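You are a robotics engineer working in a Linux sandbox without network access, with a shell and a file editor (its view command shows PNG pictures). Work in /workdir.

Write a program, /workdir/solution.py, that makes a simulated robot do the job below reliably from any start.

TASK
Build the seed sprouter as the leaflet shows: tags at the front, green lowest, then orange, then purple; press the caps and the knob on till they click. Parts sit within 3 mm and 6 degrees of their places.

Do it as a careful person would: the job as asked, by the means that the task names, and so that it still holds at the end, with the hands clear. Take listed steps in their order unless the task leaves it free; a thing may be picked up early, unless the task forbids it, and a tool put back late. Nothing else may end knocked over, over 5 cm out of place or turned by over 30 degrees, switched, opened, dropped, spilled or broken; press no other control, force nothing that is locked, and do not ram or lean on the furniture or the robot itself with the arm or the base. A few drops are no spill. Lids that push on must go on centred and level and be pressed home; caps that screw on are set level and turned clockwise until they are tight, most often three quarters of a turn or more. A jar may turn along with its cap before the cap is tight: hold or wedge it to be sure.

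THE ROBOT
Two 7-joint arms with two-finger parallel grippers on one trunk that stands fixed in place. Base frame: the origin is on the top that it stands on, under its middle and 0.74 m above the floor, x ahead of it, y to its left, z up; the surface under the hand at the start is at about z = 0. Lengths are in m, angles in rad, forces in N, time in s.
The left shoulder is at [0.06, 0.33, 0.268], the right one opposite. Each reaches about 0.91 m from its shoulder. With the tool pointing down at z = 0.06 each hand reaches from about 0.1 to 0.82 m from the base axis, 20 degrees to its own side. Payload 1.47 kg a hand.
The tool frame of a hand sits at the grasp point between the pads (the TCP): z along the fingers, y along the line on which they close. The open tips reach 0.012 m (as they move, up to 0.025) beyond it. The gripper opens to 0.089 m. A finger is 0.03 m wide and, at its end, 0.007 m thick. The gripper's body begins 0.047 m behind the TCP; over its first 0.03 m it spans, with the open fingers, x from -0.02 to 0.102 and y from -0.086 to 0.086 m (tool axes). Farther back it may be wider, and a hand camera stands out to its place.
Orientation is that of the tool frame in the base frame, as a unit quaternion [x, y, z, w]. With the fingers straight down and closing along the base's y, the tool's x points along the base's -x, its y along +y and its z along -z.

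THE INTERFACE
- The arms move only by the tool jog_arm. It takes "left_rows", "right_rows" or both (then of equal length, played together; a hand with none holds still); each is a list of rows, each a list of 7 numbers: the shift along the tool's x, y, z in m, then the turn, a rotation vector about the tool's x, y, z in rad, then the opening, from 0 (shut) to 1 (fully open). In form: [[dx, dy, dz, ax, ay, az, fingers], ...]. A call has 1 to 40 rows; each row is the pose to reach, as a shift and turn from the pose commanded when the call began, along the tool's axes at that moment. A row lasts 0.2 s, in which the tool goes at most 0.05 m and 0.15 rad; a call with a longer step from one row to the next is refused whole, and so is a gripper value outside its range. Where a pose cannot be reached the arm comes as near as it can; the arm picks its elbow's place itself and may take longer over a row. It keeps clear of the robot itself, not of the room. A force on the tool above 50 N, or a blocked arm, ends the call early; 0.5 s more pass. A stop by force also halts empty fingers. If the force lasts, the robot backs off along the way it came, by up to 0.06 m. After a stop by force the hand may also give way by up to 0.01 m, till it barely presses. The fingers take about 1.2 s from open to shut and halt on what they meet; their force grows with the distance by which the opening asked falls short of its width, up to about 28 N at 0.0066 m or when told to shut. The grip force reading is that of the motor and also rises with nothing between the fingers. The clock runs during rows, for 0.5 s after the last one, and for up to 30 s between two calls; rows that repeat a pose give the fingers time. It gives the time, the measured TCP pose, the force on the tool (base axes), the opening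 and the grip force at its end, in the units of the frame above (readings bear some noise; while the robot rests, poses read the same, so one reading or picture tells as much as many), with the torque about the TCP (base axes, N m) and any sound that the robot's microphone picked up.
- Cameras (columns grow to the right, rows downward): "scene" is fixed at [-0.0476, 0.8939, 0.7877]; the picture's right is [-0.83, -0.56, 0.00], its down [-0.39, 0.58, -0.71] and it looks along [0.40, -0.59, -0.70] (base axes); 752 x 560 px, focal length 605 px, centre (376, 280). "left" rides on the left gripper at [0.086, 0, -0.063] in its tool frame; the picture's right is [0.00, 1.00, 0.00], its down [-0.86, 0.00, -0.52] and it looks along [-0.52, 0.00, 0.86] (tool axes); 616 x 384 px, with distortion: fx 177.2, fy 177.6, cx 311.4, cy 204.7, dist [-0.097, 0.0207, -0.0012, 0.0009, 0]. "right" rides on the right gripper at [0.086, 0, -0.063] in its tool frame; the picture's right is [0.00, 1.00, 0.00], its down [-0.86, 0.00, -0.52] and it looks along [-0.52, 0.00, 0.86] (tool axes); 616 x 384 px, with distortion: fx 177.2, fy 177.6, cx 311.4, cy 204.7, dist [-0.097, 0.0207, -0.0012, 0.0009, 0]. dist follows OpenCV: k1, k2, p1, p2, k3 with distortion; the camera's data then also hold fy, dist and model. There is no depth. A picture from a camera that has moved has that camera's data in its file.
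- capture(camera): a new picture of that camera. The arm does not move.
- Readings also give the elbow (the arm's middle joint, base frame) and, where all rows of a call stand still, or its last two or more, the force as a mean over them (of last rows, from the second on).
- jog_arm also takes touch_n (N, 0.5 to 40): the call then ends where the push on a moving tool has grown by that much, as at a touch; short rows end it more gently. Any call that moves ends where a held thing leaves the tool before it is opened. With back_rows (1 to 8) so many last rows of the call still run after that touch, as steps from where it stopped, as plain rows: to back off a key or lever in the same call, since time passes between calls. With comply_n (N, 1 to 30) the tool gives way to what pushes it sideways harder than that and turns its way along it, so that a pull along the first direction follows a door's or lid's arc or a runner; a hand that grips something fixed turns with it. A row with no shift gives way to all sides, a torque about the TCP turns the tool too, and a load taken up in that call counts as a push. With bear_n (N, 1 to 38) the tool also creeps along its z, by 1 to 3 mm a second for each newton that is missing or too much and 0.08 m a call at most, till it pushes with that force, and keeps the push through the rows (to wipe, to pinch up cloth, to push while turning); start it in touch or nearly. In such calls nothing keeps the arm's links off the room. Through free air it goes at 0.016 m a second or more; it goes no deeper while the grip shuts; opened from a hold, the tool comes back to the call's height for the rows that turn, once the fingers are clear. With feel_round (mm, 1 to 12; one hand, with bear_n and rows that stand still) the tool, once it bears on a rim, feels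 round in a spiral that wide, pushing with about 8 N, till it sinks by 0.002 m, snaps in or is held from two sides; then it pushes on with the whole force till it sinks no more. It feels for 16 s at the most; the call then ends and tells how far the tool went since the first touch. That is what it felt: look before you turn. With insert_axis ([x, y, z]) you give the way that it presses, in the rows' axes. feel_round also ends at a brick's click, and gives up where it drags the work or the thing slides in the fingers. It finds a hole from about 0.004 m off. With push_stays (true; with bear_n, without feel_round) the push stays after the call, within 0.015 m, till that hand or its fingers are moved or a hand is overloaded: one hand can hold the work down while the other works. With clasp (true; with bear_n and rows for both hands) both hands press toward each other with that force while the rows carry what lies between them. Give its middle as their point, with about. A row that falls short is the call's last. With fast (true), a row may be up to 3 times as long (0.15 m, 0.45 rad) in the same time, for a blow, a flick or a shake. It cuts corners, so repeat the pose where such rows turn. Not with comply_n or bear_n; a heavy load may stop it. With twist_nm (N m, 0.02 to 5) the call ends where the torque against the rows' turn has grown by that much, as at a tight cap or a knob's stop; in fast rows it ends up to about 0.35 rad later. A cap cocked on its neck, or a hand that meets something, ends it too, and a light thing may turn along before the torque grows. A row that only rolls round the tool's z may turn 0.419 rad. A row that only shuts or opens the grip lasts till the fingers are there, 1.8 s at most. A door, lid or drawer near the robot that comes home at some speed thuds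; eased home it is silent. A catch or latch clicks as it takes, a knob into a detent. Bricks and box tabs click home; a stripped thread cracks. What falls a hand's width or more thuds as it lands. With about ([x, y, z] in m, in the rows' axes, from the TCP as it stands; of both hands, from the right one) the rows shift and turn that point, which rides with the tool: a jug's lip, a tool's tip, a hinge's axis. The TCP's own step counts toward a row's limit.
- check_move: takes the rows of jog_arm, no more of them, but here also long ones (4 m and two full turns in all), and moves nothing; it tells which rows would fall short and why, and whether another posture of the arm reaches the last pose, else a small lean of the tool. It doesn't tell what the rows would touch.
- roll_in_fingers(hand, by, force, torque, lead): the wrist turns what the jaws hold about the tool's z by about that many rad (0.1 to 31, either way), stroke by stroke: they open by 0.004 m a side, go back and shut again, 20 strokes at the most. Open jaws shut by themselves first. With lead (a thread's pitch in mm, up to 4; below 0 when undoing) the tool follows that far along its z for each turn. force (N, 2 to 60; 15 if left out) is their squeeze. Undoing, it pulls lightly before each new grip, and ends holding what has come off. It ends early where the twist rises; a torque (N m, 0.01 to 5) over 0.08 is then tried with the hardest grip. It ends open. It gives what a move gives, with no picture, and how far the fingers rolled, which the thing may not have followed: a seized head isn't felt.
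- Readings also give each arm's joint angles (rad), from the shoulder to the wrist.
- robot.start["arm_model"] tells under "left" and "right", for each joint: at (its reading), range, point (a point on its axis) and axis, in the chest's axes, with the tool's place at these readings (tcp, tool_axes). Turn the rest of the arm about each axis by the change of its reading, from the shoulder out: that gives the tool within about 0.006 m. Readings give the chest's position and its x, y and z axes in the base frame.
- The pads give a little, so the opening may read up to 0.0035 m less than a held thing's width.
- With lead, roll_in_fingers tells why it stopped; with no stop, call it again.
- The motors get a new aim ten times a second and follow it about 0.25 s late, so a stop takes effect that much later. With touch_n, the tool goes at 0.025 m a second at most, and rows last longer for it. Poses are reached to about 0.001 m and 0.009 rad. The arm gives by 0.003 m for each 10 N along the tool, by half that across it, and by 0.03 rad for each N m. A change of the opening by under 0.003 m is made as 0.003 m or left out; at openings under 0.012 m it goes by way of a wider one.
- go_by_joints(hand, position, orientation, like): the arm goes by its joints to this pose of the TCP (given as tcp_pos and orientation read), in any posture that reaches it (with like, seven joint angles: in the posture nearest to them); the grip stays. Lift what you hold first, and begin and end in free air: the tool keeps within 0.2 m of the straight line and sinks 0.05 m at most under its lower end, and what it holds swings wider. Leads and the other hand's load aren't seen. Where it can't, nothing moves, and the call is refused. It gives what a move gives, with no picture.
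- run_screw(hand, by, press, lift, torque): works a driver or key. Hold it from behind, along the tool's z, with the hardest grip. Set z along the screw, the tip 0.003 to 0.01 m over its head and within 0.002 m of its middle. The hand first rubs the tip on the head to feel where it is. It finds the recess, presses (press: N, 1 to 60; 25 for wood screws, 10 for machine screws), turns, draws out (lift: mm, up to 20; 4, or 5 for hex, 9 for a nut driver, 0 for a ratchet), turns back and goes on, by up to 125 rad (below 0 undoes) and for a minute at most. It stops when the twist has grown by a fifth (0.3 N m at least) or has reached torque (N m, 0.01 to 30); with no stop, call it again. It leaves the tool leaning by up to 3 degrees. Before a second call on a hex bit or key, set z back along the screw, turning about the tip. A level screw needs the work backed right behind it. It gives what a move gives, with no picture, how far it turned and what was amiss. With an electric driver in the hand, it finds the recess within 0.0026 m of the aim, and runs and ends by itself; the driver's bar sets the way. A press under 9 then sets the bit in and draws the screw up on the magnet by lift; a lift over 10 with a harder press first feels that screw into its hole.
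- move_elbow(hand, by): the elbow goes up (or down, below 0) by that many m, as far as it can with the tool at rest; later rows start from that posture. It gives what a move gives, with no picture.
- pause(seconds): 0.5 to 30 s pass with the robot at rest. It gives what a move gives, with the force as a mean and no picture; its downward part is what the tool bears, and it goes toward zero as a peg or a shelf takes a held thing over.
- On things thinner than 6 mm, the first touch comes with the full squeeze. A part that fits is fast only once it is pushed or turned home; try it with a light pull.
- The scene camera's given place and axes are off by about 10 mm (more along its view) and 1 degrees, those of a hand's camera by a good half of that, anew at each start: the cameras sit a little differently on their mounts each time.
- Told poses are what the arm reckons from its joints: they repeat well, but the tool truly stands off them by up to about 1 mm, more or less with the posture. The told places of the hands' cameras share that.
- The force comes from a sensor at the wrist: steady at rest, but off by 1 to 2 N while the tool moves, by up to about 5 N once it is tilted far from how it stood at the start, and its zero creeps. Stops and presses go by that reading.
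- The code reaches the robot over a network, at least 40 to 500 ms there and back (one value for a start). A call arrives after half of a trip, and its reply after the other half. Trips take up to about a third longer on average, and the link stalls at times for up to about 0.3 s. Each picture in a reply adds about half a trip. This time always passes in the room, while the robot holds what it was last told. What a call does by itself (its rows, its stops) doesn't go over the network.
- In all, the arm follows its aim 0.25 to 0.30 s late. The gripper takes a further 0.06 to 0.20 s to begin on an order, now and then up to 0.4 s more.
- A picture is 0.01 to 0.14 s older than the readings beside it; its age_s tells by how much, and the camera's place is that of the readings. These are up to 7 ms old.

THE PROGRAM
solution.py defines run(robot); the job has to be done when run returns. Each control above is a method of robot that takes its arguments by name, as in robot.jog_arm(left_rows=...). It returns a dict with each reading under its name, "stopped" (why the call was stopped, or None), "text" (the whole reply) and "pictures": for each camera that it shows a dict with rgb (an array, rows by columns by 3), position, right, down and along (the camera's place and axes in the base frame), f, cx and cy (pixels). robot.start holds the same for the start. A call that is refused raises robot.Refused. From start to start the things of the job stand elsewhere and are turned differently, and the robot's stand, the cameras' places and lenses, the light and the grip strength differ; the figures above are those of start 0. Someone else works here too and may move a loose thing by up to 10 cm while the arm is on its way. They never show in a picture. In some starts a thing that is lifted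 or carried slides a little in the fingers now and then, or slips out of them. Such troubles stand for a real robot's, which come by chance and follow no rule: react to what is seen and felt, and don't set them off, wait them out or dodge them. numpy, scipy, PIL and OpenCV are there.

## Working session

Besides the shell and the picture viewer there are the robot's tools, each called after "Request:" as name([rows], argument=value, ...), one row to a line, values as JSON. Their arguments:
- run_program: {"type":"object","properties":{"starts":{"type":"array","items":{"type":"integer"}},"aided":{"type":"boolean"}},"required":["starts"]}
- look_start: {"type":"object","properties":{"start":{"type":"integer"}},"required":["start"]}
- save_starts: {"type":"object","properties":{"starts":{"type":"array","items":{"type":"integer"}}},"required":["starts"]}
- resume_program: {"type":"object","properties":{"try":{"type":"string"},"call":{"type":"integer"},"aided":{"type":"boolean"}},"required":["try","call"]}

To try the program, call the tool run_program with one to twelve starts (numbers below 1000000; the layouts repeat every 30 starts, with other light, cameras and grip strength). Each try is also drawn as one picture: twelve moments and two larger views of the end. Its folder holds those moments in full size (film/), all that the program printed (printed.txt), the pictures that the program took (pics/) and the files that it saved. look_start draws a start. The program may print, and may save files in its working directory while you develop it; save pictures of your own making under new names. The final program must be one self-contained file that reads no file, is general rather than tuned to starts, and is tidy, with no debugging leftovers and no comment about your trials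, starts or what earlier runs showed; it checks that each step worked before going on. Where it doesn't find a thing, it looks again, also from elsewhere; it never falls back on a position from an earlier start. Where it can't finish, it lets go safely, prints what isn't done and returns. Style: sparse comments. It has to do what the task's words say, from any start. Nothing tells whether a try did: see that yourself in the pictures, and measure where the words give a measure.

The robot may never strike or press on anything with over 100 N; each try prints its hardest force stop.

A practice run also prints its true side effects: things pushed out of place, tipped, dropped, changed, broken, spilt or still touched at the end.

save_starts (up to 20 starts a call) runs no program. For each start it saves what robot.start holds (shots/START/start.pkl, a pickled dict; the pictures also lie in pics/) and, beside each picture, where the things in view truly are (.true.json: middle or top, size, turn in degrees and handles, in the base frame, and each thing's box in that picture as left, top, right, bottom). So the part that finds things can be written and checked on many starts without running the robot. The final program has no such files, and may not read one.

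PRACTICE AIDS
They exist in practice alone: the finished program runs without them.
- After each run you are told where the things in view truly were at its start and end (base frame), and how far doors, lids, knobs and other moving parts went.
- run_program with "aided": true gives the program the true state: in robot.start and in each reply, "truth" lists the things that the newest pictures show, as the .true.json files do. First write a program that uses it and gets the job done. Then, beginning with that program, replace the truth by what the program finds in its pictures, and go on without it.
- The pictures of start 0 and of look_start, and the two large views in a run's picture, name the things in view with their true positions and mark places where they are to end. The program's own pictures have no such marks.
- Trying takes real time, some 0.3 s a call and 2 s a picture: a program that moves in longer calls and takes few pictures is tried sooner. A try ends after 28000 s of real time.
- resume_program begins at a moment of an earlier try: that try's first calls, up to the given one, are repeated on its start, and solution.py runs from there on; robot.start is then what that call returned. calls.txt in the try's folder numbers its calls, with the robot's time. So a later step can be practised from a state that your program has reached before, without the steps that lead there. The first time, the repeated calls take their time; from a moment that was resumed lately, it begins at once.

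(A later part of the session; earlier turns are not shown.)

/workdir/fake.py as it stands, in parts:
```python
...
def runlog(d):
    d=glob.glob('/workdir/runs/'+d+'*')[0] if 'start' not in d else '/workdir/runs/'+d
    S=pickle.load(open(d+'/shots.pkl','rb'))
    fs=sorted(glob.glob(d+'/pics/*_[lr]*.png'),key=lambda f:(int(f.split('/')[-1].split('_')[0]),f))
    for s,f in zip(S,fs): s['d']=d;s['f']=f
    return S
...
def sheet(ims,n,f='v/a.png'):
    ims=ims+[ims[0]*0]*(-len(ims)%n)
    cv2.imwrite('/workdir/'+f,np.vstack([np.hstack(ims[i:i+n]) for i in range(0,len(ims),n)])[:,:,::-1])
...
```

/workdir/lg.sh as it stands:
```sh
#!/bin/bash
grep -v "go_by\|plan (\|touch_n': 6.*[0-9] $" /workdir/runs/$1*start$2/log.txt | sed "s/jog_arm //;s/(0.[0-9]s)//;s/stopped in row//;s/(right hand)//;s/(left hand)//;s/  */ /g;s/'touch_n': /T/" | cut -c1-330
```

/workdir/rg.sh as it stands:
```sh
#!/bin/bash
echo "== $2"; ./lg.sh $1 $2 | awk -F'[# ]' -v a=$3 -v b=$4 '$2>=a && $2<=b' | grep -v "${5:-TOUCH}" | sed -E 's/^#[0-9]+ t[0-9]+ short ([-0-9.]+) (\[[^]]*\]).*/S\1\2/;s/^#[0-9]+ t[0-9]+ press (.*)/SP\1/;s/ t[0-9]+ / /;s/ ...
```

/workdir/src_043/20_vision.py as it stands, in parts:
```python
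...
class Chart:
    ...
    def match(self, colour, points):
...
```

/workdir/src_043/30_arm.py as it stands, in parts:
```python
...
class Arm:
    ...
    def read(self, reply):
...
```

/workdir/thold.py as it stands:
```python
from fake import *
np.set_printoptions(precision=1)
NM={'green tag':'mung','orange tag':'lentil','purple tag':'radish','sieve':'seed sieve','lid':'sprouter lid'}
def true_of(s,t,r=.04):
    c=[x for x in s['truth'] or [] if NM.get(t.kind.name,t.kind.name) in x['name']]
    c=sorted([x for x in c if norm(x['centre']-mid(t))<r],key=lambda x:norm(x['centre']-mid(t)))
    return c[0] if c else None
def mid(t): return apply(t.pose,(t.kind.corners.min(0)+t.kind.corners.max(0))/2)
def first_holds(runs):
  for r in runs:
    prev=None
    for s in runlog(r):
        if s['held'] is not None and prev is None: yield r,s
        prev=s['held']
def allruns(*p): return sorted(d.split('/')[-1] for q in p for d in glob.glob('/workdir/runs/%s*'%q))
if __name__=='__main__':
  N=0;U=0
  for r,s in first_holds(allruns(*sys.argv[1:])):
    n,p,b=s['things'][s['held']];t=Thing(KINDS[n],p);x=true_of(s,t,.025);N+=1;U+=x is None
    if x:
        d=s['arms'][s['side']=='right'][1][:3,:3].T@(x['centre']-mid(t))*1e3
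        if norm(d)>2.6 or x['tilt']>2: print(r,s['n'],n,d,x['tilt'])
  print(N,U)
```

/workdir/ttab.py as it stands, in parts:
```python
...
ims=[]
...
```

```bash
cd /workdir && ./rg.sh 043 175 355 425 NOTHING; ./rg.sh 043 170 440 540
```

```text
== 175
#357 refine basin 0.845 [-0.76 0.87 0.8 ]
#359 right {T3.5} pos [472.8 80.3 122.7] F [0.1, -0.6, 0.8] w 0.003 33 : TOUCH
S-0.1[-0.34 -0.12] #362 refine basin 0.853 [-0.04 0.24 0.02]
#362 confirm 0.889 [-0.2 -0.71 -0.03 8.76 1.29 15.46]
#362 plan divider right 0.244 True [0.47 0.16 0.08]
#364 rate rack 0.969 [ 456.37 -247.38 6.5 ] 
#364 seen 0.504 0.002
#366 refine divider 0.981 [ 0. -0.31 -1.35]
#373 refine basin 0.94 [-0.56 -0.33 0.04]
#375 right {T3.5} pos [491. 159.1 128.8] F [0.4, -0.3, 0.6] w 0.003 28 : TOUCH
S11.2[ 1.23 -0.05] #377 right {T3.5} pos [489.9 159.4 117.6] F [0.2, -0.5, 0.8] w 0.003 20 : TOUCH
S0.0[0.13 0.25] #380 refine basin 0.901 [0.08 0.55 0.94]
#380 confirm 0.964 [ 0.82 -0.37 1.9 0.75 -3.1 1.97]
#380 plan tray left 1.53 True [0.47 0.16 0.11]
#383 rate tray 0.784 [215.79 426.44 21. ] 
#383 seen 1.145 0.002
#385 refine tray 0.958 [-0.09 -0.27 0.18]
#393 hold 0.628 [0.11 0.76 0.18]
#393 refine basin 0.79 [ 0.42 -2.01 0.74]
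#395 left {T3.5} pos [413.8 157.4 157.7] F [0, 0.1, 1.1] w 0.003 16 : TOUCH
S-0.656[-0.41 -0.26] #398 refine basin 0.948 [-0.27 0.39 -0.6 ]
#398 confirm 0.523 [-0.74 -0.22 -0.2 16.43 -8.27 22.44]
#401 left {T4} pos [414.4 158. 178.2] F [0.3, -0.2, 0.8] w 0.0 heard: thud / 18 : TOUCH
#401 TAP -1.4
#402 plan sieve right 0.267 True [0.47 0.16 0.11]
#404 rate sieve 0.943 [ 306.43 -149.54 14. ] 
#404 seen 0.634 0.002
#406 refine sieve 0.97 [0.19 0.75 0.68]
#414 hold 0.904 [-0.2 0.98 -5.37]
#414 refine basin 0.603 [ 3.67 0.98 -1.28]
#416 right {T3.5} pos [474.7 158.9 158.1] F [-0.1, -0.1, 0.4] w 0.003 31 : TOUCH
S9.122[0.6 0.28] #418 right {T3.5} pos [474.6 157.8 158. ] F [0.1, -0.3, 0.4] w 0.003 9 : TOUCH
S9.022[ 0.5 -0.82] #420 right {T3.5} pos [473.8 159.9 158.1] F [0.2, -0.1, 0.6] w 0.003 8 : TOUCH
S9.122[-0.3 1.28] #422 right {T3.5} pos [472.6 159.2 158.3] F [-0.2, 0, 0.7] w 0.003 9 : TOUCH
S9.322[-1.5 0.58] #424 right {T3.5} pos [474.3 160.2 158.3] F [0.2, 0.4, 0.5] w 0.003 9 : TOUCH
S9.322[0.2 1.58] == 170
#440 refine basin 0.923 [-0.19 -0.06 0.36]
#440 confirm 0.811 [ 2.46 5.88 7.64 31.68 16.54 -15.15]
#441 right {} pos [381.6 -58.1 218.1] F [-0.3, -0.2, 0.4] w 0.0 stops so far: 1, the hardest at 50 N
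#442 right {} pos [381.4 -58.2 186.3] F [-0.1, -0.3, 0.5] w 0.0 stops so far: 1, the hardest at 50 N
#443 TAP -0.7
#444 right {} pos [380.6 -58.4 225.6] F [-0.1, 0, 0.1] w 0.0 stops so far: 1, the hardest at 50 N
#444 plan cap right 4.937 False [0.47 0.09 0.01]
#445 right {} pos [ 373.5 -202.4 93.9] F [-0.1, 0, 0.5] w 0.089 stops so far: 1, the hardest at 50 N
#446 rate cap 0.594 [ 330.47 -153.84 7.3 ] 
#446 rate cap 0.629 [ 330.82 -153.86 7.3 ] 
#446 rate cap 0.595 [ 330.34 -153.78 7.3 ] 
#446 rate cap 0.558 [ 330.59 -153.92 7.3 ] 
#446 rate cap 0.593 [ 330.48 -153.68 7.3 ] 
#446 seen 0.814 0.035
#447 right {} pos [ 339.3 -163.3 74.6] F [-0.1, 0, 0.5] w 0.035 stops so far: 1, the hardest at 50 N
#448 refine cap 0.667 [ 0.74 0. -0. ]
#449 right {} pos [ 339.1 -165.8 72.3] F [0.1, -0.1, 0.9] w 0.035 stops so far: 1, the hardest at 50 N
#450 right {T6} pos [ 338. -165.8 29.8] F [0, 0.1, 0.4] w 0.035 stops so far: 1, the hardest at 50 N
#451 right {} pos [ 338.3 -165.8 30. ] F [0, 0.2, 0.8] w 0.024 stops so far: 1, the hardest at 50 N
#452 right {} pos [ 338. -165.6 37.4] F [0.1, -0.1, 0.5] w 0.024 stops so far: 1, the hardest at 50 N
#453 right {} pos [ 338.1 -165.3 89.4] F [0.1, 0.2, 0.2] w 0.024 stops so far: 1, the hardest at 50 N
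#454 right {} pos [474.9 100.8 78.8] F [-0.3, 0.2, 0.8] w 0.024 stops so far: 1, the hardest at 50 N
#455 right {} pos [473.6 100.1 57.4] F [-0.1, -0.5, 0.2] w 0.024 stops so far: 1, the hardest at 50 N
#456 down 0.191
#457 right {} pos [473.8 100.5 33.1] F [-0.2, 0.2, 0.7] w 0.031 stops so far: 1, the hardest at 50 N
#458 right {} pos [473.6 100.1 103.3] F [-0.4, -0.3, 0.3] w 0.031 stops so far: 1, the hardest at 50 N
#459 right {} pos [ 441. -331.3 339.4] F [-0.8, -0.1, -0.2] w 0.031 stops so far: 1, the hardest at 50 N
#460 left {} pos [485.2 119. 51.1] F [0, -0.2, 0.8] w 0.089 stops so far: 1, the hardest at 50 N
#461 rate cap 0.771 [475.75 101.95 7.3 ] 
#461 mouth 0.213 False 0.143
#461 plan cap left 0.803 False [0.31 0.12 0.01]
#462 left {} pos [443.7 47.8 94.2] F [-0.1, -0.5, 0.1] w 0.089 stops so far: 1, the hardest at 50 N
#463 rate cap 0.852 [475.25 101.27 7.3 ] 
#463 seen 0.842 0.008
#464 left {} pos [474.5 101.4 72.2] F [-0.1, -0.8, 0.3] w 0.025 stops so far: 1, the hardest at 50 N
#465 refine cap 0.9 [ 0.06 0. -0. ]
#466 left {} pos [475.2 101.6 68.6] F [-0.1, -0.7, 0.3] w 0.025 stops so far: 1, the hardest at 50 N
#467 left {T6} pos [475.9 101.4 26.9] F [-0.1, -0.6, 0.3] w 0.025 stops so far: 1, the hardest at 50 N
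#468 left {} pos [475.8 101.5 26.9] F [0, -0.7, 0.5] w 0.015 stops so far: 1, the hardest at 50 N
#469 left {} pos [475.4 101.5 35.2] F [-0.1, -0.7, 0.1] w 0.015 stops so far: 1, the hardest at 50 N
#470 left {} pos [474.7 102.1 87.4] F [0, -0.7, 0.1] w 0.015 stops so far: 1, the hardest at 50 N
#471 left {} pos [324.8 124.7 71.1] F [-0.3, -0.7, 0] w 0.011 stops so far: 1, the hardest at 50 N
#472 left {} pos [325.2 124.2 51.8] F [0, -0.7, 0.2] w 0.011 stops so far: 1, the hardest at 50 N
#473 down -3.001
#474 left {} pos [325.3 124.2 25.1] F [-0.2, 0.2, 4.5] w 0.018 stops so far: 1, the hardest at 50 N
#475 left {} pos [324.2 125. 56.5] F [0, -0.7, 0] w 0.018 stops so far: 1, the hardest at 50 N / 4 : the held thing left the tool
#475 TROUBLE the left arm did not arrive ( 4 : the held thing left the tool; the commanded pose is now the measured one)
#475 plan cap left 1.237 False [0.25 0.1 0. ]
#476 left {} pos [379. 156.5 94.9] F [0.2, -0.8, -0.1] w 0.089 stops so far: 1, the hardest at 50 N
#477 rate cap 0 [325. 125. 7.3] 
#477 rate cap 0 [335. 125. 7.3] 
#477 rate cap 0 [315. 125. 7.3] 
#477 rate cap 0 [325. 135. 7.3] 
#477 rate cap 0 [325. 115. 7.3] 
#478 left {} pos [352.1 140.6 94.5] F [-0.2, -0.6, 0.1] w 0.089 stops so far: 1, the hardest at 50 N
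#479 rate cap 0 [325. 125. 7.3] 
#479 rate cap 0 [335. 125. 7.3] 
#479 rate cap 0 [315. 125. 7.3] 
#479 rate cap 0 [325. 135. 7.3] 
#479 rate cap 0 [325. 115. 7.3] 
#479 FELL [314.61 119. 7.3 ]
#480 left {} pos [313.6 118.7 327.3] F [0.2, -0.7, -0.1] w 0.089 stops so far: 1, the hardest at 50 N
#481 overlook 0.325 0.125 
#481 looks (0, [475, 102, 7]) (0, [223, -1, 12]) (0, [340, -4, 125])
#482 left {} pos [188.6 193.1 326.3] F [-0.1, -1, 0.3] w 0.089 stops so far: 1, the hardest at 50 N
#483 overlook 0.2 0.2 
#483 looks (0.03, [302, -13, 125]) (0.02, [302, -40, 125]) (0, [475, 102, 7])
#484 left {} pos [458.5 193.2 325.8] F [0.1, -0.6, 0.1] w 0.089 stops so far: 1, the hardest at 50 N
#485 overlook 0.47 0.2 
#485 looks (0.02, [383, -13, 131]) (0, [475, 102, 7]) (0, [416, -10, 22])
#486 right {} pos [ 203.2 -212.6 327.6] F [-0.1, -0.6, 0.3] w 0.031 stops so far: 1, the hardest at 50 N
#488 overlook 0.2 -0.2 
#488 looks (0.12, [368, -110, 131]) (0.05, [404, -110, 131]) (0, [475, 102, 7])
#489 right {} pos [ 404.2 -491.2 340.5] F [-0.4, -0.2, 0] w 0.031 stops so far: 1, the hardest at 50 N
#490 left {} pos [ 349.9 -110.7 227.7] F [0, -0.9, -0.1] w 0.089 stops so far: 1, the hardest at 50 N
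#492 left {} pos [ 368.4 -128.2 227.9] F [0, -1, 0.1] w 0.089 stops so far: 1, the hardest at 50 N
#494 left {} pos [ 385.9 -110.4 227.4] F [0, -1, 0] w 0.089 stops so far: 1, the hardest at 50 N
#496 left {} pos [367.9 -92.6 228.2] F [0, -1, 0.1] w 0.089 stops so far: 1, the hardest at 50 N
#497 looks (0, [475, 102, 7]) (0, [343, -117, 22]) (0, [337, -117, 17])
#497 EXAMINE 4 0.0
#498 left {} pos [439.3 330.4 340.9] F [0.1, -0.6, 0.2] w 0.089 stops so far: 1, the hardest at 50 N
#500 right {} pos [ 460.6 -209. 327.4] F [-0.2, 0, 0.3] w 0.031 stops so far: 1, the hardest at 50 N
#501 overlook 0.47 -0.2 
#501 looks (0.07, [356, -110, 131]) (0.06, [392, -110, 131]) (0.02, [410, -110, 126])
#502 left {} pos [704.1 300.7 327.2] F [-0.1, -0.7, 0.1] w 0.089 stops so far: 1, the hardest at 50 N
#503 overlook 0.75 0.2 
#503 looks (0, [475, 102, 7]) (0, [585, 170, 12]) (0, [759, 170, 12])
#504 left {} pos [189. 604.6 326. ] F [0, -0.9, 0] w 0.089 stops so far: 1, the hardest at 50 N
#506 overlook 0.2 0.6 
#506 looks (0, [475, 102, 7]) (0, [452, 315, 22]) (0, [344, 324, 12])
#507 left {} pos [455.8 607. 326.4] F [-0.3, -1, -0.2] w 0.089 stops so far: 1, the hardest at 50 N
#508 overlook 0.47 0.6 
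#508 looks (0, [475, 102, 7]) (0, [614, 318, 12]) (0, [620, 354, 12])
#508 overlook 0.75 -0.2 
#509 left {} pos [641.6 556.7 330.3] F [-0.1, -0.8, -0.1] w 0.089 stops so far: 1, the hardest at 50 N
#510 left {} pos [649.1 554.5 327.6] F [0, -0.9, -0.2] w 0.089 stops so far: 1, the hardest at 50 N
#511 overlook 0.75 0.6 
#511 looks (0.06, [498, 315, 17]) (0, [475, 102, 7]) (0, [960, 465, 12])
#512 left {} pos [480.6 313.9 116.2] F [-0.1, -0.9, -0.2] w 0.089 stops so far: 1, the hardest at 50 N
#514 left {} pos [498.1 297.2 113.8] F [0.1, -0.8, 0.2] w 0.089 stops so far: 1, the hardest at 50 N
#516 left {} pos [515.4 316.1 112.9] F [0.2, -0.9, -0.3] w 0.089 heard: thud / stops so far: 1, the hardest at 50 N
#518 left {} pos [497.7 332.4 115.2] F [0, -1, -0.2] w 0.089 stops so far: 1, the hardest at 50 N
#519 looks (0, [475, 102, 7])
#519 EXAMINE 4 0.0
#520 right {} pos [ 190.5 -609.1 327.5] F [-0.3, -0.2, 0.3] w 0.031 stops so far: 1, the hardest at 50 N
#522 overlook 0.2 -0.6 
#522 looks (0.07, [308, -357, 7]) (0, [475, 102, 7]) (0, [434, -501, 12])
#523 right {} pos [ 322. -357.3 103.3] F [-0.3, -0.2, 0.2] w 0.088 stops so far: 1, the hardest at 50 N
#526 right {} pos [ 308. -407. 154.2] F [0.2, 0.2, -0.1] w 0.088 stops so far: 1, the hardest at 50 N
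#528 right {} pos [ 325.3 -356.6 104.1] F [-0.4, 0.1, 0.1] w 0.088 stops so far: 1, the hardest at 50 N
#530 right {} pos [ 307.8 -307.2 154.9] F [-0.4, -0.3, -0.2] w 0.088 stops so far: 1, the hardest at 50 N
#532 looks (0, [475, 102, 7])
#532 EXAMINE 4 0.0
#533 right {} pos [ 470.8 -587.5 326.9] F [-0.4, 0, 0.3] w 0.088 stops so far: 1, the hardest at 50 N
#534 overlook 0.47 -0.6 
#534 looks (0, [475, 102, 7]) (0, [275, -780, 12]) (0, [686, -834, 12])
#535 right {} pos [ 671.9 -521.6 327.1] F [-0.5, -0.2, 0] w 0.088 stops so far: 1, the hardest at 50 N
#536 overlook 0.75 -0.6 
#536 looks (0.07, [1062, -549, 12]) (0, [475, 102, 7]) (0, [1017, -540, 12])
#536 STOPPED the cap is nowhere to be seen
#537 right {} pos [ 380.4 -450.4 340.1] F [0.1, 0.2, 0.2] w 0.088 stops so far: 1, the hardest at 50 N
#538 left {} pos [379.4 449.4 341. ] F [0.1, -0.7, -0.1] w 0.089 stops so far: 1, the hardest at 50 N
#538 end
```

View /workdir/runs/043_start175/film.png

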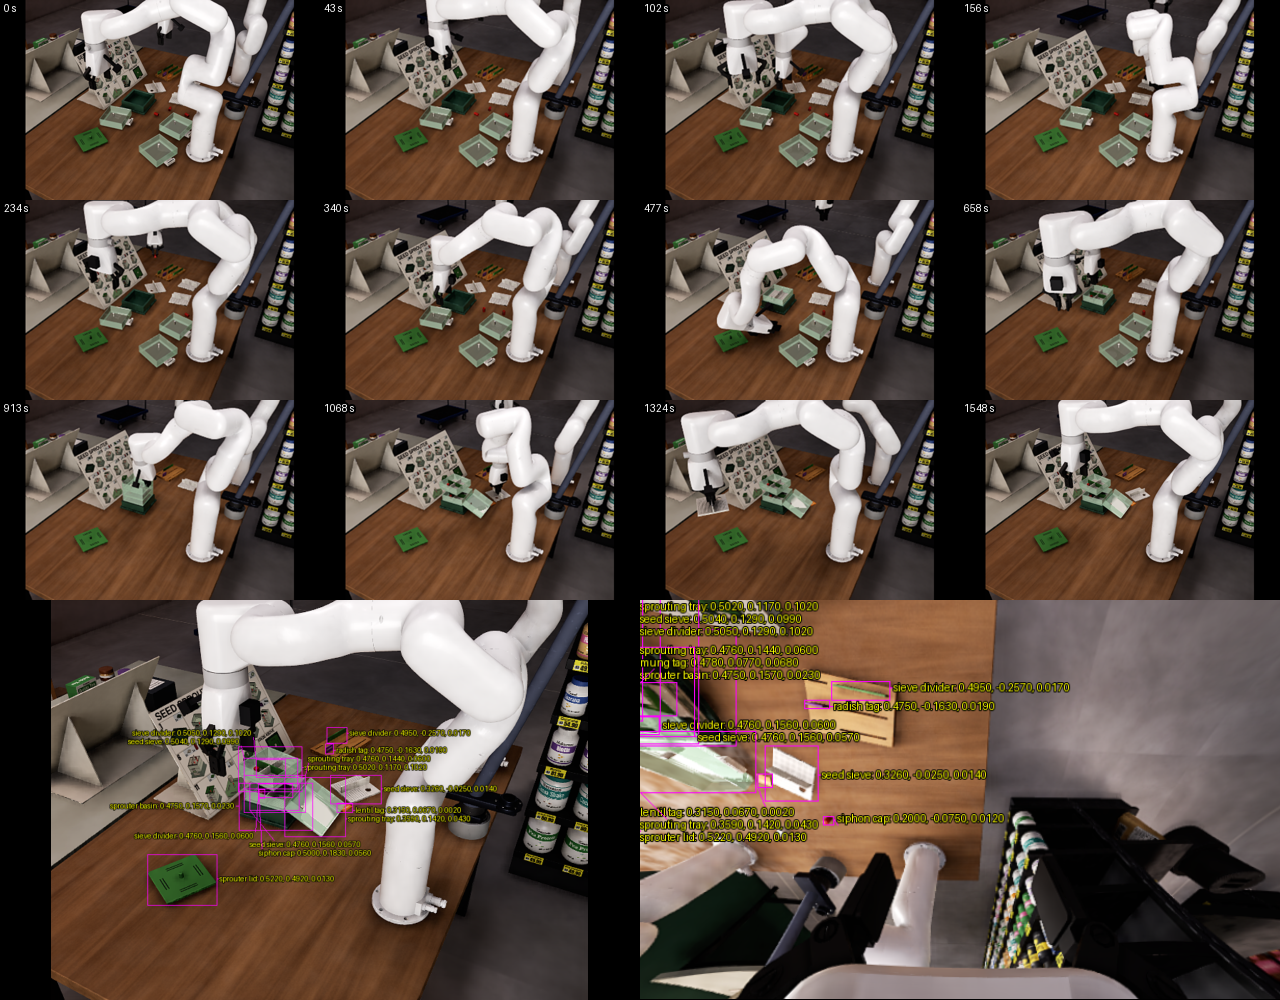

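```bash
cd /workdir && cat > t175.py <<'EOF'
from thold import *
S=runlog('043_start175');ims=[]
for s in S:
    if s['n'] in (357,362,380,393,398,404,414) or 414<s['n']<470:
        print(s['n'],s['side'],[(x['name'].split()[-1],[round(v*1e3) for v in x['centre']],x['yaw'],x['tilt']) for x in s['truth'] if 'tray' in x['name'] or 'basin' in x['name'] or 'mung' in x['name'] or 'lentil' in x['name']])
        im=cv2.imread(s['f'])[:,:,::-1].copy();cv2.putText(im,str(s['n']),(2,14),0,.5,(0,0,255),1);ims.append(im)
sheet(ims[3:9],3)
EOF
python3 t175.py; awk -F'[# ]' '$2>=394 && $2<=403' runs/043_start175/log.txt | cut -c1-220; sed -n 394,404p runs/043_start175/calls.txt | cut -c1-200; grep -n "plan tray" -A16 runs/043_start175/log.txt | grep -v "jog_arm" | cut -c1-150 | head -40
```

```text
357 right [('basin', [471, 157, 23], 2.0, 0), ('tray', [471, 145, 95], 2.0, 0), ('tag', [474, 79, 64], -178.0, 0), ('tray', [472, 145, 60], 2.0, 0), ('tag', [473, 80, 148], -178.0, 0), ('tray', [204, 431, 21], -112.0, 0)]
362 right [('basin', [471, 157, 23], 2.0, 0), ('tray', [471, 145, 95], 2.0, 0), ('tag', [473, 79, 64], -178.0, 0), ('tray', [471, 145, 60], 2.0, 0), ('tag', [472, 80, 99], -178.0, 0), ('tray', [204, 431, 21], -112.0, 0)]
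380 right [('basin', [471, 157, 23], 2.0, 0), ('tray', [471, 145, 95], 2.0, 0), ('tag', [474, 79, 64], -178.0, 0), ('tray', [471, 145, 60], 2.0, 0), ('tag', [473, 80, 99], -178.0, 0), ('tray', [204, 431, 21], -112.0, 0)]
393 left [('basin', [471, 157, 23], 2.0, 0), ('tray', [471, 145, 95], 2.0, 0), ('tag', [474, 79, 64], -178.0, 0), ('tray', [471, 145, 60], 2.0, 0), ('tag', [473, 80, 99], -178.0, 0), ('tray', [471, 147, 159], 2.0, 0)]
398 left [('basin', [471, 157, 23], 2.0, 0), ('tray', [471, 145, 95], 2.0, 0), ('tag', [474, 79, 64], -178.0, 0), ('tray', [471, 145, 60], 2.0, 0), ('tag', [473, 79, 99], -178.0, 0), ('tray', [471, 145, 130], 2.0, 0)]
404 right [('basin', [475, 157, 23], 2.0, 0), ('tray', [502, 117, 102], -9.0, 0), ('tag', [478, 77, 68], -176.0, 17), ('tray', [476, 144, 60], 2.0, 0), ('tag', [315, 67, 2], -111.0, 90), ('tray', [359, 142, 43], 2.0, 27)]
414 right [('basin', [475, 157, 23], 2.0, 0), ('tray', [502, 117, 102], -9.0, 0), ('tag', [478, 77, 68], -176.0, 17), ('tray', [476, 144, 60], 2.0, 0), ('tag', [315, 67, 2], -111.0, 90), ('tray', [359, 142, 43], 2.0, 27)]
429 right [('basin', [475, 157, 23], 2.0, 0), ('tray', [502, 117, 102], -9.0, 0), ('tag', [478, 77, 68], -176.0, 17), ('tray', [476, 144, 60], 2.0, 0), ('tag', [315, 67, 2], -111.0, 90), ('tray', [359, 142, 43], 2.0, 27)]
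468 left [('basin', [475, 157, 23], 2.0, 0), ('tray', [502, 117, 102], -9.0, 0), ('tag', [478, 77, 68], -176.0, 17), ('tray', [476, 144, 60], 2.0, 0), ('tag', [315, 67, 2], -111.0, 90), ('tray', [359, 142, 43], 2.0, 27)]
#395 t913     jog_arm left {'touch_n': 3.5} pos [413.8 157.4 157.7] F [0.0, 0.1, 1.1] w 0.003 stopped in row 16 (left hand): TOUCH
#395 t913 short -0.656 [-0.41 -0.26] [0. 0.]
#398 t916 refine basin 0.948 [-0.27  0.39 -0.6 ]
#398 t916 confirm 0.523 [-0.74 -0.22 -0.2  16.43 -8.27 22.44]
#401 t924     jog_arm left {'touch_n': 4} pos [414.4 158.  178.2] F [0.3, -0.2, 0.8] w 0.0 heard: thud / stopped in row 18 (left hand): TOUCH
#401 t924 TAP -1.4
#402 t925 plan (0.4s)
#402 t925 plan sieve right 0.267 True [0.47 0.16 0.11]
394 909.3 s jog_arm
395 913.2 s jog_arm
396 914.6 s jog_arm
397 916.5 s jog_arm
398 916.6 s capture
399 918.2 s jog_arm
400 919.2 s jog_arm
401 923.5 s jog_arm
402 924.9 s jog_arm
403 928.2 s jog_arm
404 928.3 s capture
78:#125 t331 plan tray left 0.001 True [0.47 0.16 0.04]
79-#128 t340 rate tray 0.83 [498.91 325.33  21.  ] (0.0s)
80-#128 t340 seen 0.82 0.001
81-#130 t343 refine tray 0.953 [0.02 0.   0.7 ]
83-#137 t356 hold 0.589 [-0.18  0.88 -3.68]
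84-#137 t356 refine basin 0.968 [ 0.21 -0.21  0.59]
86-#139 t361 short 0.0 [ 0.63 -0.55] [0. 0.]
87-#142 t364 refine basin 0.951 [-0.31  0.31  0.18]
88-#142 t364 confirm 0.912 [ 0.5  -0.52  0.04 -4.82 -1.88  1.14]
89-#142 t364 plan (0.3s)
90-#142 t364 plan sieve left 0.043 True [0.47 0.16 0.04]
91-#144 t370 rate sieve 0.964 [468.03 -24.8   14.  ] (0.0s)
92-#144 t370 seen 0.605 0.0
93-#146 t372 refine sieve 0.963 [ 0.03 -0.36  0.35]
--
189:#272 t655 plan tray right 1.32 True [0.47 0.16 0.07]
190-#275 t660 rate tray 0.677 [210.76 249.34  21.  ] (0.0s)
191-#275 t660 rate tray 0.677 [210.76 249.36  21.  ] (0.0s)
192-#275 t660 rate tray 0.677 [210.77 249.33  21.  ] (0.0s)
193-#275 t660 rate tray 0.677 [210.79 249.34  21.  ] (0.0s)
194-#275 t660 rate tray 0.676 [210.68 249.37  21.  ] (0.0s)
195-#275 t660 face tray False 1 (0.0s)
196-#279 t672 face tray True 3 (0.0s)
197-#279 t672 seen 0.221 0.001
198-#281 t677     go_by_joints right {} pos [266.  239.5  90.6] F [0.1, -0.5, 0.0] w 0.023 
199-#282 t677 refine tray 0.984 [-0.08  0.94 -1.96]
201-#289 t690 hold 0.545 [0.14 0.55 6.02]
202-#289 t690 refine basin 0.961 [0.32 0.32 0.88]
204-#291 t696 short 0.199 [0.25 0.05] [0. 0.]
205-#294 t699 refine basin 0.977 [-0.54 -0.22 -0.02]
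--
271:#380 t880 plan tray left 1.53 True [0.47 0.16 0.11]
272-#382 t887     go_by_joints left {} pos [211.3 428.6 167.6] F [0.3, 1.1, 1.7] w 0.089 
273-#383 t887 rate tray 0.784 [215.79 426.44  21.  ] (0.0s)
274-#383 t887 seen 1.145 0.002
275-#385 t889 refine tray 0.958 [-0.09 -0.27  0.18]
277-#393 t908 hold 0.628 [0.11 0.76 0.18]
278-#393 t908 refine basin 0.79 [ 0.42 -2.01  0.74]
280-#395 t913 short -0.656 [-0.41 -0.26] [0. 0.]
281-#398 t916 refine basin 0.948 [-0.27  0.39 -0.6 ]
```

```bash
cd /workdir && cat > taps.py <<'EOF'
import glob,re,sys
from collections import defaultdict
N=defaultdict(int);T=defaultdict(list)
for f in sorted(glob.glob('runs/0[2345]*/log.txt')):
    if int(f[5:8])<int(sys.argv[1]): continue
    kind=None;L=open(f).read().split('\n')
    for i,l in enumerate(L):
        m=re.match(r'#(\d+) t\d+ plan (.*) (left|right) \S+ True',l)
        if m: kind=m[2].split()[-1];N[kind]+=1;conf='';short=''
        m=re.match(r'#(\d+) t\d+ short (\S+)',l)
        if m: short=m[2]
        m=re.match(r'#(\d+) t\d+ confirm (\S+) \[(.*)\]',l)
        if m: conf='c%.2f/%s'%(float(m[2]),','.join('%.0f'%float(v) for v in m[3].split()[:3]))
        m=re.match(r'#(\d+) t\d+ TAP (\S+)',l)
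        if m: T[kind].append('%s#%s s%.1f %s tap%.1f%s'%(f[5:].split('/')[0].replace('_start',':'),m[1],float(short),conf,float(m[2]),' THUD' if 'thud' in L[i-1] else ''))
for k in N:
    print(k,N[k],len(T[k]))
    if k in sys.argv[2:]: print('   '+'\n   '.join(T[k]))
EOF
python3 taps.py 20 tray lid sieve
```

```text
tray 278 28
   022:0#175 s2.5  tap-1.1
   022:17#146 s2.3  tap-0.8
   022:18#183 s0.6  tap0.1
   023:23#303 s-0.6 c0.62/-2,-0,4 tap-2.7
   023:23#494 s-0.5 c0.82/-2,-1,-3 tap-1.2
   023:25#508 s0.5 c0.44/-0,-0,2 tap-0.3
   023:26#388 s-0.3  tap-0.8
   023:28#306 s0.4  tap-0.9
   025:30#389 s0.0  tap-1.0
   025:35#168 s0.1 c0.52/-0,-0,-0 tap-1.5
   025:35#400 s0.1  tap-1.6
   025:51#276 s0.9  tap0.2
   025:51#563 s-0.2  tap0.0
   032:41#387 s0.6  tap-0.8
   032:81#331 s-0.5  tap-0.3
   037:144#161 s1.2  tap0.6
   037:144#334 s-0.3 c0.59/-2,-1,2 tap0.6
   038:140#194 s-0.3  tap-0.6
   038:147#390 s-0.4  tap-0.5
   038:148#416 s0.5 c0.66/-3,1,4 tap-0.2
   038:151#459 s0.1  tap0.1
   038:154#161 s-0.1 c0.59/0,-0,0 tap-0.9
   042:165#239 s-0.5  tap-0.9
   043:156#161 s-0.2 c0.55/0,0,0 tap-0.2
   043:165#429 s0.2 c0.66/-0,1,3 tap-0.6
   043:169#162 s-0.1 c0.43/0,-2,0 tap-0.4
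   043:174#293 s-0.2 c0.75/-3,-1,1 tap0.1
   043:175#401 s-0.7 c0.52/-1,-0,-0 tap-1.4 THUD
sieve 300 234
   022:0#197 s0.2 c0.90/-2,-1,4 tap0.5
   022:0#314 s-0.1 c0.84/-1,1,5 tap-0.2
   022:0#423 s-0.6 c0.69/-1,3,5 tap-0.3
   022:15#177 s-0.2 c0.74/-1,-2,7 tap-0.3
   022:15#296 s-0.1 c0.43/-0,2,8 tap-0.4
   022:15#398 s-0.6 c0.81/-3,-0,6 tap0.3
   022:17#166 s-0.1 c0.66/2,3,7 tap-0.4
   022:17#288 s1.4 c0.82/2,-1,4 tap-1.2
   022:17#392 s-0.3 c0.27/-0,-11,2 tap-0.6
   022:18#203 s-0.1 c0.75/3,6,5 tap-0.6
   022:18#305 s-0.4 c0.61/1,2,6 tap-0.6
   022:18#413 s0.2  tap-0.3
   022:20#185 s-1.6 c0.72/-1,2,6 tap-1.4
   022:20#292 s-0.6 c0.75/1,-0,7 tap-1.3
   022:20#399 s-0.1 c0.74/1,4,10 tap-1.0
   022:29#159 s0.1 c0.77/0,-1,6 tap-0.5
   022:29#272 s-0.1 c0.73/2,1,8 tap-0.2
   022:4#193 s-0.2 c0.82/2,4,9 tap-1.1
   022:4#294 s-1.0 c0.74/1,5,8 tap-1.3
   022:4#453 s-0.1 c0.81/2,11,10 tap-0.7
   022:9#208 s0.1 c0.93/-1,-5,9 tap-1.0
   022:9#332 s-0.3 c0.67/-1,-2,11 tap-1.0
   022:9#438 s-0.5 c0.31/2,4,6 tap-0.9
   023:21#160 s-0.3 c0.76/0,5,7 tap-0.4
   023:21#275 s-0.2 c0.68/1,1,9 tap-0.3
   023:21#405 s-1.0 c0.41/-0,-8,-1 tap-0.6
   023:22#196 s-1.4 c0.78/0,-0,8 tap-1.3
   023:22#298 s-0.5 c0.74/-0,3,11 tap-1.2
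   023:22#425 s-1.5 c0.64/1,2,10 tap-1.0
   023:23#221 s-0.1 c0.79/1,-4,7 tap-0.9
   023:23#389 s-0.9 c0.78/2,-3,8 tap-0.4
   023:23#543 s0.3 c0.78/2,5,7 tap-0.4
   023:24#195 s-0.4 c0.89/-1,2,4 tap0.9
   023:24#325 s-0.2 c0.69/-1,-9,13 tap-1.0
   023:24#449 s-0.4  tap-0.5
   023:25#187 s-0.5 c0.82/0,-0,4 tap-0.9
   023:25#416 s1.4 c0.81/2,0,7 tap-1.1
   023:25#552 s0.4 c0.76/2,2,8 tap-0.6
   023:26#227 s-0.2 c0.69/-1,5,10 tap-0.5
   023:26#409 s0.1 c0.75/3,4,12 tap-0.8
   023:26#554 s-0.2 c0.78/3,1,8 tap-0.8
   023:27#272 s-0.2 c0.72/1,5,9 tap-0.5
   023:27#386 s-0.7 c0.73/1,4,10 tap-0.2
   023:27#904 s-0.3 c0.66/2,-1,8 tap-0.9
   023:28#205 s0.0 c0.76/0,7,9 tap-0.6
   023:28#351 s-0.7 c0.73/2,1,11 tap-0.1
   023:28#474 s-1.2 c0.50/-5,-2,-3 tap-0.4
   023:29#162 s-0.5 c0.83/1,-2,5 tap-0.5
   023:29#275 s-0.2 c0.77/2,2,9 tap0.2
   023:29#474 s-0.4 c0.69/3,8,11 tap-0.3
   023:9#186 s-0.4 c0.82/-1,-5,9 tap-1.1
   023:9#323 s-0.4 c0.63/-1,-3,11 tap-0.6
   023:9#432 s-0.7 c0.68/5,6,0 tap-1.1
   025:30#175 s-0.2 c0.83/-0,-5,9 tap-1.0
   025:30#300 s0.1  tap-1.2
   025:30#412 s0.3 c0.85/-3,-4,10 tap-1.4
   025:31#215 s0.1 c0.74/1,4,6 tap-1.1
   025:31#344 s0.2 c0.62/1,-5,12 tap-0.4
   025:31#449 s-0.5 c0.62/2,2,4 tap-1.0
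   025:32#181 s0.4 c0.83/2,-1,3 tap-0.6
   025:32#285 s0.3 c0.74/3,0,6 tap0.2
   025:32#433 s0.3 c0.50/3,0,5 tap-0.6
   025:33#178 s-0.3 c0.76/-0,2,7 tap-0.9
   025:33#286 s-0.3 c0.72/2,4,9 tap-0.6
   025:33#387 s-0.2 c0.66/3,0,9 tap-1.1
   025:34#179 s-1.0 c0.77/1,-1,7 tap-1.1
   025:34#323 s-1.6 c0.74/2,0,8 tap-1.4
   025:34#440 s-0.2 c0.83/3,5,5 tap-1.0
   025:35#189 s0.3  tap-0.1
   025:35#294 s-0.7 c0.66/2,7,11 tap-0.8
   025:35#421 s-0.6 c0.73/3,2,9 tap-1.3
   025:36#177 s-0.2 c0.81/1,2,10 tap-0.1
   025:36#335 s-0.5 c0.77/2,-1,7 tap-0.9
   025:36#436 s-0.6 c0.58/2,5,8 tap-0.8
   025:37#176 s-0.9 c0.80/0,8,11 tap-0.4
   025:37#296 s-0.1 c0.81/2,-0,7 tap-1.4
   025:37#399 s-0.3 c0.58/2,4,13 tap-0.9
   025:38#163 s-0.3 c0.78/1,8,10 tap-1.0
   025:38#323 s-0.3 c0.79/3,-1,6 tap-0.6
   025:38#420 s-0.5 c0.65/1,3,11 tap-0.8
   025:49#201 s-0.5 c0.72/2,2,3 tap-0.6
   025:49#358 s-0.8 c0.73/2,2,6 tap-0.7
   025:49#510 s0.1 c0.74/3,2,6 tap0.4
   025:51#184 s-1.2 c0.82/1,6,9 tap-0.9
   025:51#296 s-0.9 c0.67/-0,4,14 tap0.1
   025:59#173 s-0.3 c0.71/2,-0,6 tap-0.5
   025:59#281 s-1.1 c0.70/0,1,11 tap-0.3
   025:59#495 s0.0 c0.61/3,3,10 tap-0.3
   032:39#196 s-0.1 c0.78/-1,-5,10 tap-0.6
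   032:39#315 s0.7 c0.76/0,-1,13 tap-0.2
   032:39#416 s-0.3 c0.73/1,-6,17 tap-0.9
   032:40#204 s-0.4 c0.84/1,5,9 tap-0.7
   032:40#306 s-0.3 c0.73/3,2,7 tap-1.3
   032:40#412 s-0.3 c0.72/2,1,6 tap-0.8
   032:41#225 s-0.2 c0.82/1,1,9 tap-0.8
   032:41#409 s-0.7 c0.60/-3,-1,4 tap-0.5
   032:41#510 s-0.3 c0.64/5,-1,-1 tap-0.4
   032:42#214 s-0.4 c0.83/1,4,6 tap-0.5
   032:42#464 s-1.4 c0.75/2,-2,8 tap-1.3
   032:42#563 s-0.5 c0.70/1,-4,3 tap-0.7
   032:43#175 s-0.9 c0.80/0,6,8 tap-1.5
   032:43#323 s-0.7 c0.54/-0,2,6 tap-1.8
   032:43#454 s0.3 c0.65/1,1,4 tap-0.4
   032:44#218 s1.5  tap-0.2
   032:44#334 s-0.6  tap-0.5
   032:44#529 s0.1 c0.69/3,-5,10 tap-0.4
   032:45#255 s-0.4 c0.88/-0,-5,8 tap-1.2
   032:45#362 s-0.2 c0.79/-1,0,4 tap-0.8
   032:45#526 s-0.1 c0.78/-3,-1,7 tap-0.5
   032:46#178 s-0.3 c0.83/0,7,9 tap-1.4
   032:46#292 s-0.1 c0.73/0,3,14 tap-0.8
   032:46#393 s-0.4 c0.72/1,2,10 tap-1.3
   032:47#243 s0.3 c0.74/2,5,6 tap0.2
   032:47#359 s0.0 c0.75/2,0,2 tap-0.4
   032:47#460 s-0.2 c0.49/2,0,3 tap-1.1
   032:48#299 s-0.3 c0.78/1,1,5 tap-1.1
   032:48#404 s-0.7 c0.55/2,-4,13 tap-0.5
   032:48#542 s-1.3 c0.67/3,4,6 tap-1.0
   032:81#223 s-0.4 c0.77/1,2,10 tap-0.9
   032:81#351 s-0.4 c0.72/0,3,12 tap-0.4
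   032:81#564 s-0.6  tap-0.6
   032:89#172 s-0.4 c0.79/1,-3,4 tap-0.1
   032:89#304 s-0.7 c0.78/1,5,7 tap0.0
   032:89#471 s-0.3 c0.66/2,5,10 tap-1.0
   035:123#206 s-0.2 c0.70/-0,1,7 tap-0.7
   035:123#310 s-0.6 c0.76/2,2,6 tap-1.3
   035:123#415 s-0.5 c0.70/3,-1,6 tap-0.8
   035:133#174 s-0.2 c0.77/0,2,8 tap-0.8
   035:133#354 s-0.6  tap-1.0
   035:133#470 s0.9 c0.58/-5,-1,-3 tap-0.5
   037:134#205 s1.7 c0.66/1,6,7 tap-0.9
   037:134#301 s-0.6 c0.67/2,1,7 tap-1.1
   037:134#426 s-0.3 c0.68/3,1,5 tap-0.9
   037:135#180 s-0.5 c0.71/-2,-6,6 tap-0.6
   037:135#277 s-0.2 c0.71/-0,-1,3 tap-0.7
   037:135#400 s-0.2 c0.73/-3,-4,10 tap0.2
   037:136#174 s-1.3 c0.80/1,-0,8 tap0.3
   037:136#278 s-1.2 c0.76/-0,5,13 tap-0.4
   037:136#382 s-0.9 c0.70/2,-3,9 tap-0.6
   037:137#182 s-0.0 c0.58/1,4,6 tap-0.7
   037:137#292 s-0.7 c0.77/2,-0,3 tap-0.4
   037:137#398 s-0.9 c0.55/1,-2,2 tap-1.1
   037:138#176 s-0.3 c0.66/1,0,6 tap-0.2
   037:138#272 s0.2 c0.76/2,1,10 tap-0.4
   037:138#375 s-0.4 c0.70/2,3,5 tap-0.5
   037:139#194 s0.2 c0.82/-0,5,10 tap0.0
   037:139#343 s-0.2 c0.86/2,3,6 tap-1.0
   037:139#557 s0.1 c0.80/3,1,5 tap-0.5
   037:141#337 s-0.5 c0.74/1,-0,9 tap-1.1
   037:141#552 s-0.5 c0.69/3,2,9 tap-0.6
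   037:141#794 s0.0 c0.70/2,1,8 tap-0.6
   037:142#236 s-0.6 c0.78/1,1,9 tap-1.0
   037:142#340 s-0.6 c0.65/1,1,9 tap-0.9
   037:142#440 s-0.3 c0.62/1,-1,13 tap-0.8
   037:143#239 s0.3 c0.73/-1,-5,4 tap0.2
   037:143#388 s-0.7 c0.84/2,7,6 tap-0.4
   037:144#246 s0.5 c0.89/-1,-6,10 tap0.1
   037:144#379 s-0.7 c0.87/-1,-6,7 tap-1.0
   037:144#492 s1.6 c0.51/4,5,-1 tap-0.5
   037:145#188 s-0.8 c0.85/-1,-2,7 tap-0.2
   037:145#299 s-0.2 c0.68/3,-0,6 tap0.0
   037:145#426 s-0.3 c0.72/3,3,8 tap-1.3
   038:140#218 s2.3  tap-1.5
   038:140#323 s-0.9 c0.75/2,1,7 tap-0.8
   038:140#462 s-0.4 c0.75/2,7,7 tap-0.7
   038:141#230 s-0.4 c0.77/0,4,10 tap-0.9
   038:141#347 s-0.2  tap-1.0
   038:141#453 s-0.9 c0.61/2,0,9 tap-0.3
   038:146#226 s-0.2 c0.72/1,5,7 tap-0.7
   038:146#328 s-0.4 c0.70/2,2,9 tap-0.3
   038:146#449 s-0.5 c0.75/2,6,11 tap-0.7
   038:147#169 s1.1  tap-0.6
   038:147#286 s0.9 c0.73/1,2,7 tap-0.2
   038:147#412 s-0.3 c0.79/2,-1,10 tap-0.4
   038:148#206 s-0.5 c0.77/1,1,9 tap-0.5
   038:148#327 s-0.1 c0.76/1,2,10 tap-0.5
   038:148#436 s-0.3 c0.68/2,3,13 tap-0.5
   038:149#199 s-0.1 c0.77/1,-2,7 tap-0.6
   038:149#352 s-0.2  tap-0.6
   038:149#498 s-1.0 c0.69/3,-2,9 tap-0.4
   038:150#178 s-0.7 c0.88/0,-5,8 tap-0.6
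   038:150#282 s-0.6 c0.67/-1,-2,9 tap-0.7
   038:150#377 s-0.6 c0.68/-2,-2,5 tap-0.6
   038:151#260 s0.1 c0.74/0,2,9 tap-0.4
   038:151#373 s0.4 c0.72/0,-4,12 tap-0.8
   038:151#481 s-0.5 c0.74/3,-1,11 tap-0.9
   038:152#164 s-0.7 c0.90/2,-1,2 tap-1.1
   038:152#262 s0.3 c0.76/3,1,6 tap-0.1
   038:152#384 s0.2 c0.76/3,2,7 tap-0.7
   038:153#179 s-0.1 c0.82/1,5,7 tap-0.6
   038:153#311 s0.2 c0.74/1,2,8 tap-1.3
   038:153#418 s-0.3  tap-0.2
   038:154#213 s-0.8 c0.77/-0,-0,6 tap-0.6
   038:154#315 s-0.8 c0.83/0,-5,12 tap-0.9
   038:155#242 s0.3 c0.79/2,1,4 tap-1.1
   038:155#342 s-0.0 c0.66/2,6,9 tap-0.7
   038:155#456 s-0.4 c0.79/2,3,9 tap-1.5
   042:156#182 s1.0 c0.71/0,9,10 tap-1.0
   042:165#276 s-0.8  tap-1.0
   042:165#542 s-0.8  tap-0.7
   042:165#828 s-0.9 c0.52/-2,-14,10 tap-0.9
   043:156#181 s-0.1 c0.78/0,8,10 tap-0.5
   043:156#304 s-1.1 c0.82/2,-1,6 tap-0.6
   043:156#405 s-0.7 c0.65/2,6,7 tap-0.2
   043:163#248 s-0.1 c0.86/1,5,8 tap-1.9
   043:163#401 s-0.5 c0.66/2,2,11 tap-1.6
   043:163#532 s-0.1 c0.67/2,-2,9 tap-1.2
   043:165#234 s-0.4 c0.73/-2,-4,6 tap-1.4
   043:165#336 s-0.5  tap-1.3
   043:165#449 s-1.5 c0.76/-1,-5,12 tap-0.9
   043:168#188 s-0.2 c0.76/2,-2,5 tap-0.4
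   043:168#302 s-0.3 c0.56/0,-1,8 tap-0.4
   043:168#426 s-0.5 c0.78/3,2,4 tap-0.3
   043:169#183 s0.6 c0.68/0,6,10 tap-0.2
   043:169#406 s0.4 c0.75/2,2,5 tap-0.3
   043:170#217 s-0.6 c0.78/0,8,9 tap-0.5
   043:170#339 s-0.8 c0.86/2,10,7 tap-0.7
   043:170#443 s-1.1 c0.81/2,6,8 tap-0.7
   043:171#173 s-0.6 c0.78/1,1,5 tap-1.7
   043:171#293 s-0.4 c0.77/-0,3,13 tap-1.4
   043:171#400 s-0.6 c0.59/1,-1,0 tap-1.8
   043:172#248 s-0.5 c0.81/1,1,9 tap-1.4
   043:172#359 s-0.6 c0.76/1,3,10 tap-0.6
   043:172#456 s-0.2 c0.70/1,-2,11 tap-1.0
   043:173#174 s-0.4 c0.73/-0,0,5 tap0.2
   043:173#288 s-0.8 c0.62/0,2,3 tap-0.5
   043:174#209 s1.5 c0.78/-0,1,7 tap-0.5
   043:174#313 s-0.0 c0.70/-1,-2,10 tap0.6
   043:174#439 s-0.8  tap-0.2
   043:175#161 s-0.8 c0.66/-2,-4,8 tap-0.4
   043:175#315 s-0.8 c0.81/3,0,5 tap-0.8
   043:176#231 s-0.2 c0.81/1,7,7 tap0.3
   043:176#334 s-1.3 c0.69/2,8,8 tap-1.1
   043:176#436 s-0.4 c0.61/2,8,10 tap-0.9
cap 265 56
tag 259 5
divider 247 13
lid 85 3
   022:18#542 s0.4  tap-0.8
   023:27#1025 s1.1  tap-0.3
   037:134#529 s0.7  tap-0.9
knob 89 3
```

```bash
cd /workdir && cat > solution.py <<'EOF'
import numpy as np
from scipy.spatial.transform import Rotation
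def run(robot):
    R=Rotation.from_quat(robot.start['left_orientation']).as_matrix()
    print(R.round(2),robot.start['left_tcp_pos'])
    def down(d,n=1): return robot.jog_arm(left_rows=[list(R.T@[0,0,-d*min(k+1,n)/n])+[0,0,0,0] for k in range(n+1)])
    r=down(.018,6)
    for i in range(10):
        r=down(.0006)
        t=robot.capture(camera='left')['truth']
        print(r['left_tcp_pos'][2],r['left_wrist_force'],[([round(v*1e3) for v in x['centre']],x['tilt']) for x in t if 'tray' in x['name']],'thud' in r['text'])
    down(-.04,4)
EOF
```

```text
(no output)
```

Request:
resume_program(try="043_start175", call=400, aided=true)

```text
start 175: the program ran to its end; ended at 936 s after 22 calls; force stops 0; side effects: none; picture: runs/044_start175/film.png
truly, at the start (base frame, m): sprouter basin middle [0.471, 0.157, 0.023], turned 2.0 degrees; sprouting tray middle [0.199, 0.251, 0.021], turned -100.0 degrees; seed sieve middle [0.294, 0.009, 0.014], turned -82.0 degrees; sieve divider middle [0.417, -0.239, 0.017], turned -103.0 degrees; mung tag middle [0.514, -0.172, 0.019], turned -103.0 degrees; sprouting tray middle [0.487, 0.323, 0.021], turned -80.0 degrees; seed sieve middle [0.468, -0.025, 0.014], turned 43.0 degrees; sieve divider middle [0.456, -0.248, 0.017], turned -103.0 degrees; lentil tag middle [0.436, -0.154, 0.019], turned -103.0 degrees; seed sieve middle [0.306, -0.151, 0.014], turned -95.0 degrees; sieve divider middle [0.495, -0.257, 0.017], turned -103.0 degrees; radish tag middle [0.475, -0.163, 0.019], turned -103.0 degrees; sprouting tray middle [0.204, 0.431, 0.021], turned -112.0 degrees; sprouter lid middle [0.522, 0.492, 0.013], turned -28.0 degrees; siphon cap middle [0.345, 0.194, 0.008], turned -11.0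 degrees; siphon cap middle [0.304, 0.122, 0.008], turned -79.0 degrees
truly, at the end (base frame, m): sprouter basin middle [0.471, 0.157, 0.023], turned 2.0 degrees; sprouting tray middle [0.471, 0.145, 0.095], turned 2.0 degrees; seed sieve middle [0.47, 0.158, 0.092], turned 2.0 degrees; mung tag middle [0.474, 0.079, 0.064], turned -178.0 degrees; sprouting tray middle [0.471, 0.145, 0.06], turned 2.0 degrees; seed sieve middle [0.472, 0.157, 0.057], turned 2.0 degrees; sieve divider middle [0.47, 0.157, 0.095], turned 2.0 degrees; lentil tag middle [0.473, 0.079, 0.099], turned -178.0 degrees; seed sieve middle [0.306, -0.151, 0.014], turned -95.0 degrees; sieve divider middle [0.495, -0.257, 0.017], turned -103.0 degrees; radish tag middle [0.475, -0.163, 0.019], turned -103.0 degrees; sprouting tray middle [0.47, 0.144, 0.13], turned 2.0 degrees; sprouter lid middle [0.522, 0.492, 0.013], turned -28.0 degrees; siphon cap middle [0.2, -0.075, 0.012], turned -29.0 degrees; siphon cap middle [0.495, 0.184, 0.091], turned -100.0 degrees; lid knob middle [0.157, 0.09, 0.012], turned -31.0 degrees
[[-0.03  1.    0.01]
 [ 0.94  0.03 -0.34]
 [-0.34 -0.   -0.94]] [0.414, 0.1576, 0.2001]
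0.1805 [0.1, -0.3, 0.9] [([471, 145, 95], 0), ([471, 145, 60], 0), ([471, 145, 130], 0)] False
0.1806 [0.2, -0.1, 1.1] [([471, 145, 95], 0), ([471, 145, 60], 0), ([471, 145, 130], 0)] False
0.1798 [0.0, -0.2, 0.9] [([471, 145, 95], 0), ([471, 145, 60], 0), ([471, 145, 130], 0)] False
0.1799 [0.1, -0.4, 1.1] [([471, 145, 95], 0), ([471, 145, 60], 0), ([471, 145, 130], 0)] False
0.179 [0.2, -0.2, 1.3] [([471, 145, 95], 0), ([471, 145, 60], 0), ([471, 145, 130], 0)] False
0.1788 [0.4, -0.5, 3.1] [([471, 145, 95], 0), ([471, 145, 60], 0), ([471, 144, 130], 0)] False
0.1788 [0.8, -0.8, 3.5] [([471, 145, 95], 0), ([471, 145, 60], 0), ([471, 144, 130], 0)] False
0.1786 [-1.2, -0.4, 6.0] [([471, 145, 95], 0), ([471, 145, 60], 0), ([471, 145, 130], 0)] False
0.1786 [-0.8, -0.4, 6.1] [([471, 145, 95], 0), ([471, 145, 60], 0), ([471, 145, 130], 0)] False
0.1785 [-0.1, 0.1, 7.4] [([471, 145, 95], 0), ([471, 145, 60], 0), ([471, 145, 130], 0)] False
```

```bash
cd /workdir && cat > solution.py <<'EOF'
import numpy as np
from scipy.spatial.transform import Rotation
def run(robot):
    R=Rotation.from_quat(robot.start['left_orientation']).as_matrix()
    def down(d,n=1,**o): return robot.jog_arm(left_rows=[list(R.T@[0,0,-d*min(k+1,n)/n])+[0,0,0,0] for k in range(n+1)],**o)
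    def show(r):
        t=robot.capture(camera='left')['truth']
        print(r['left_tcp_pos'],r['left_wrist_force'],[([round(v*1e3) for v in x['centre']],x['tilt']) for x in t if 'tray' in x['name']][-1],'thud' in r['text'])
    for i in range(3):
        show(down(.032,22,touch_n=4))
        if i<2: down(-.021,2)
    for i in range(9): show(down(.0012))
    down(-.04,4)
EOF
```

```text
(no output)
```

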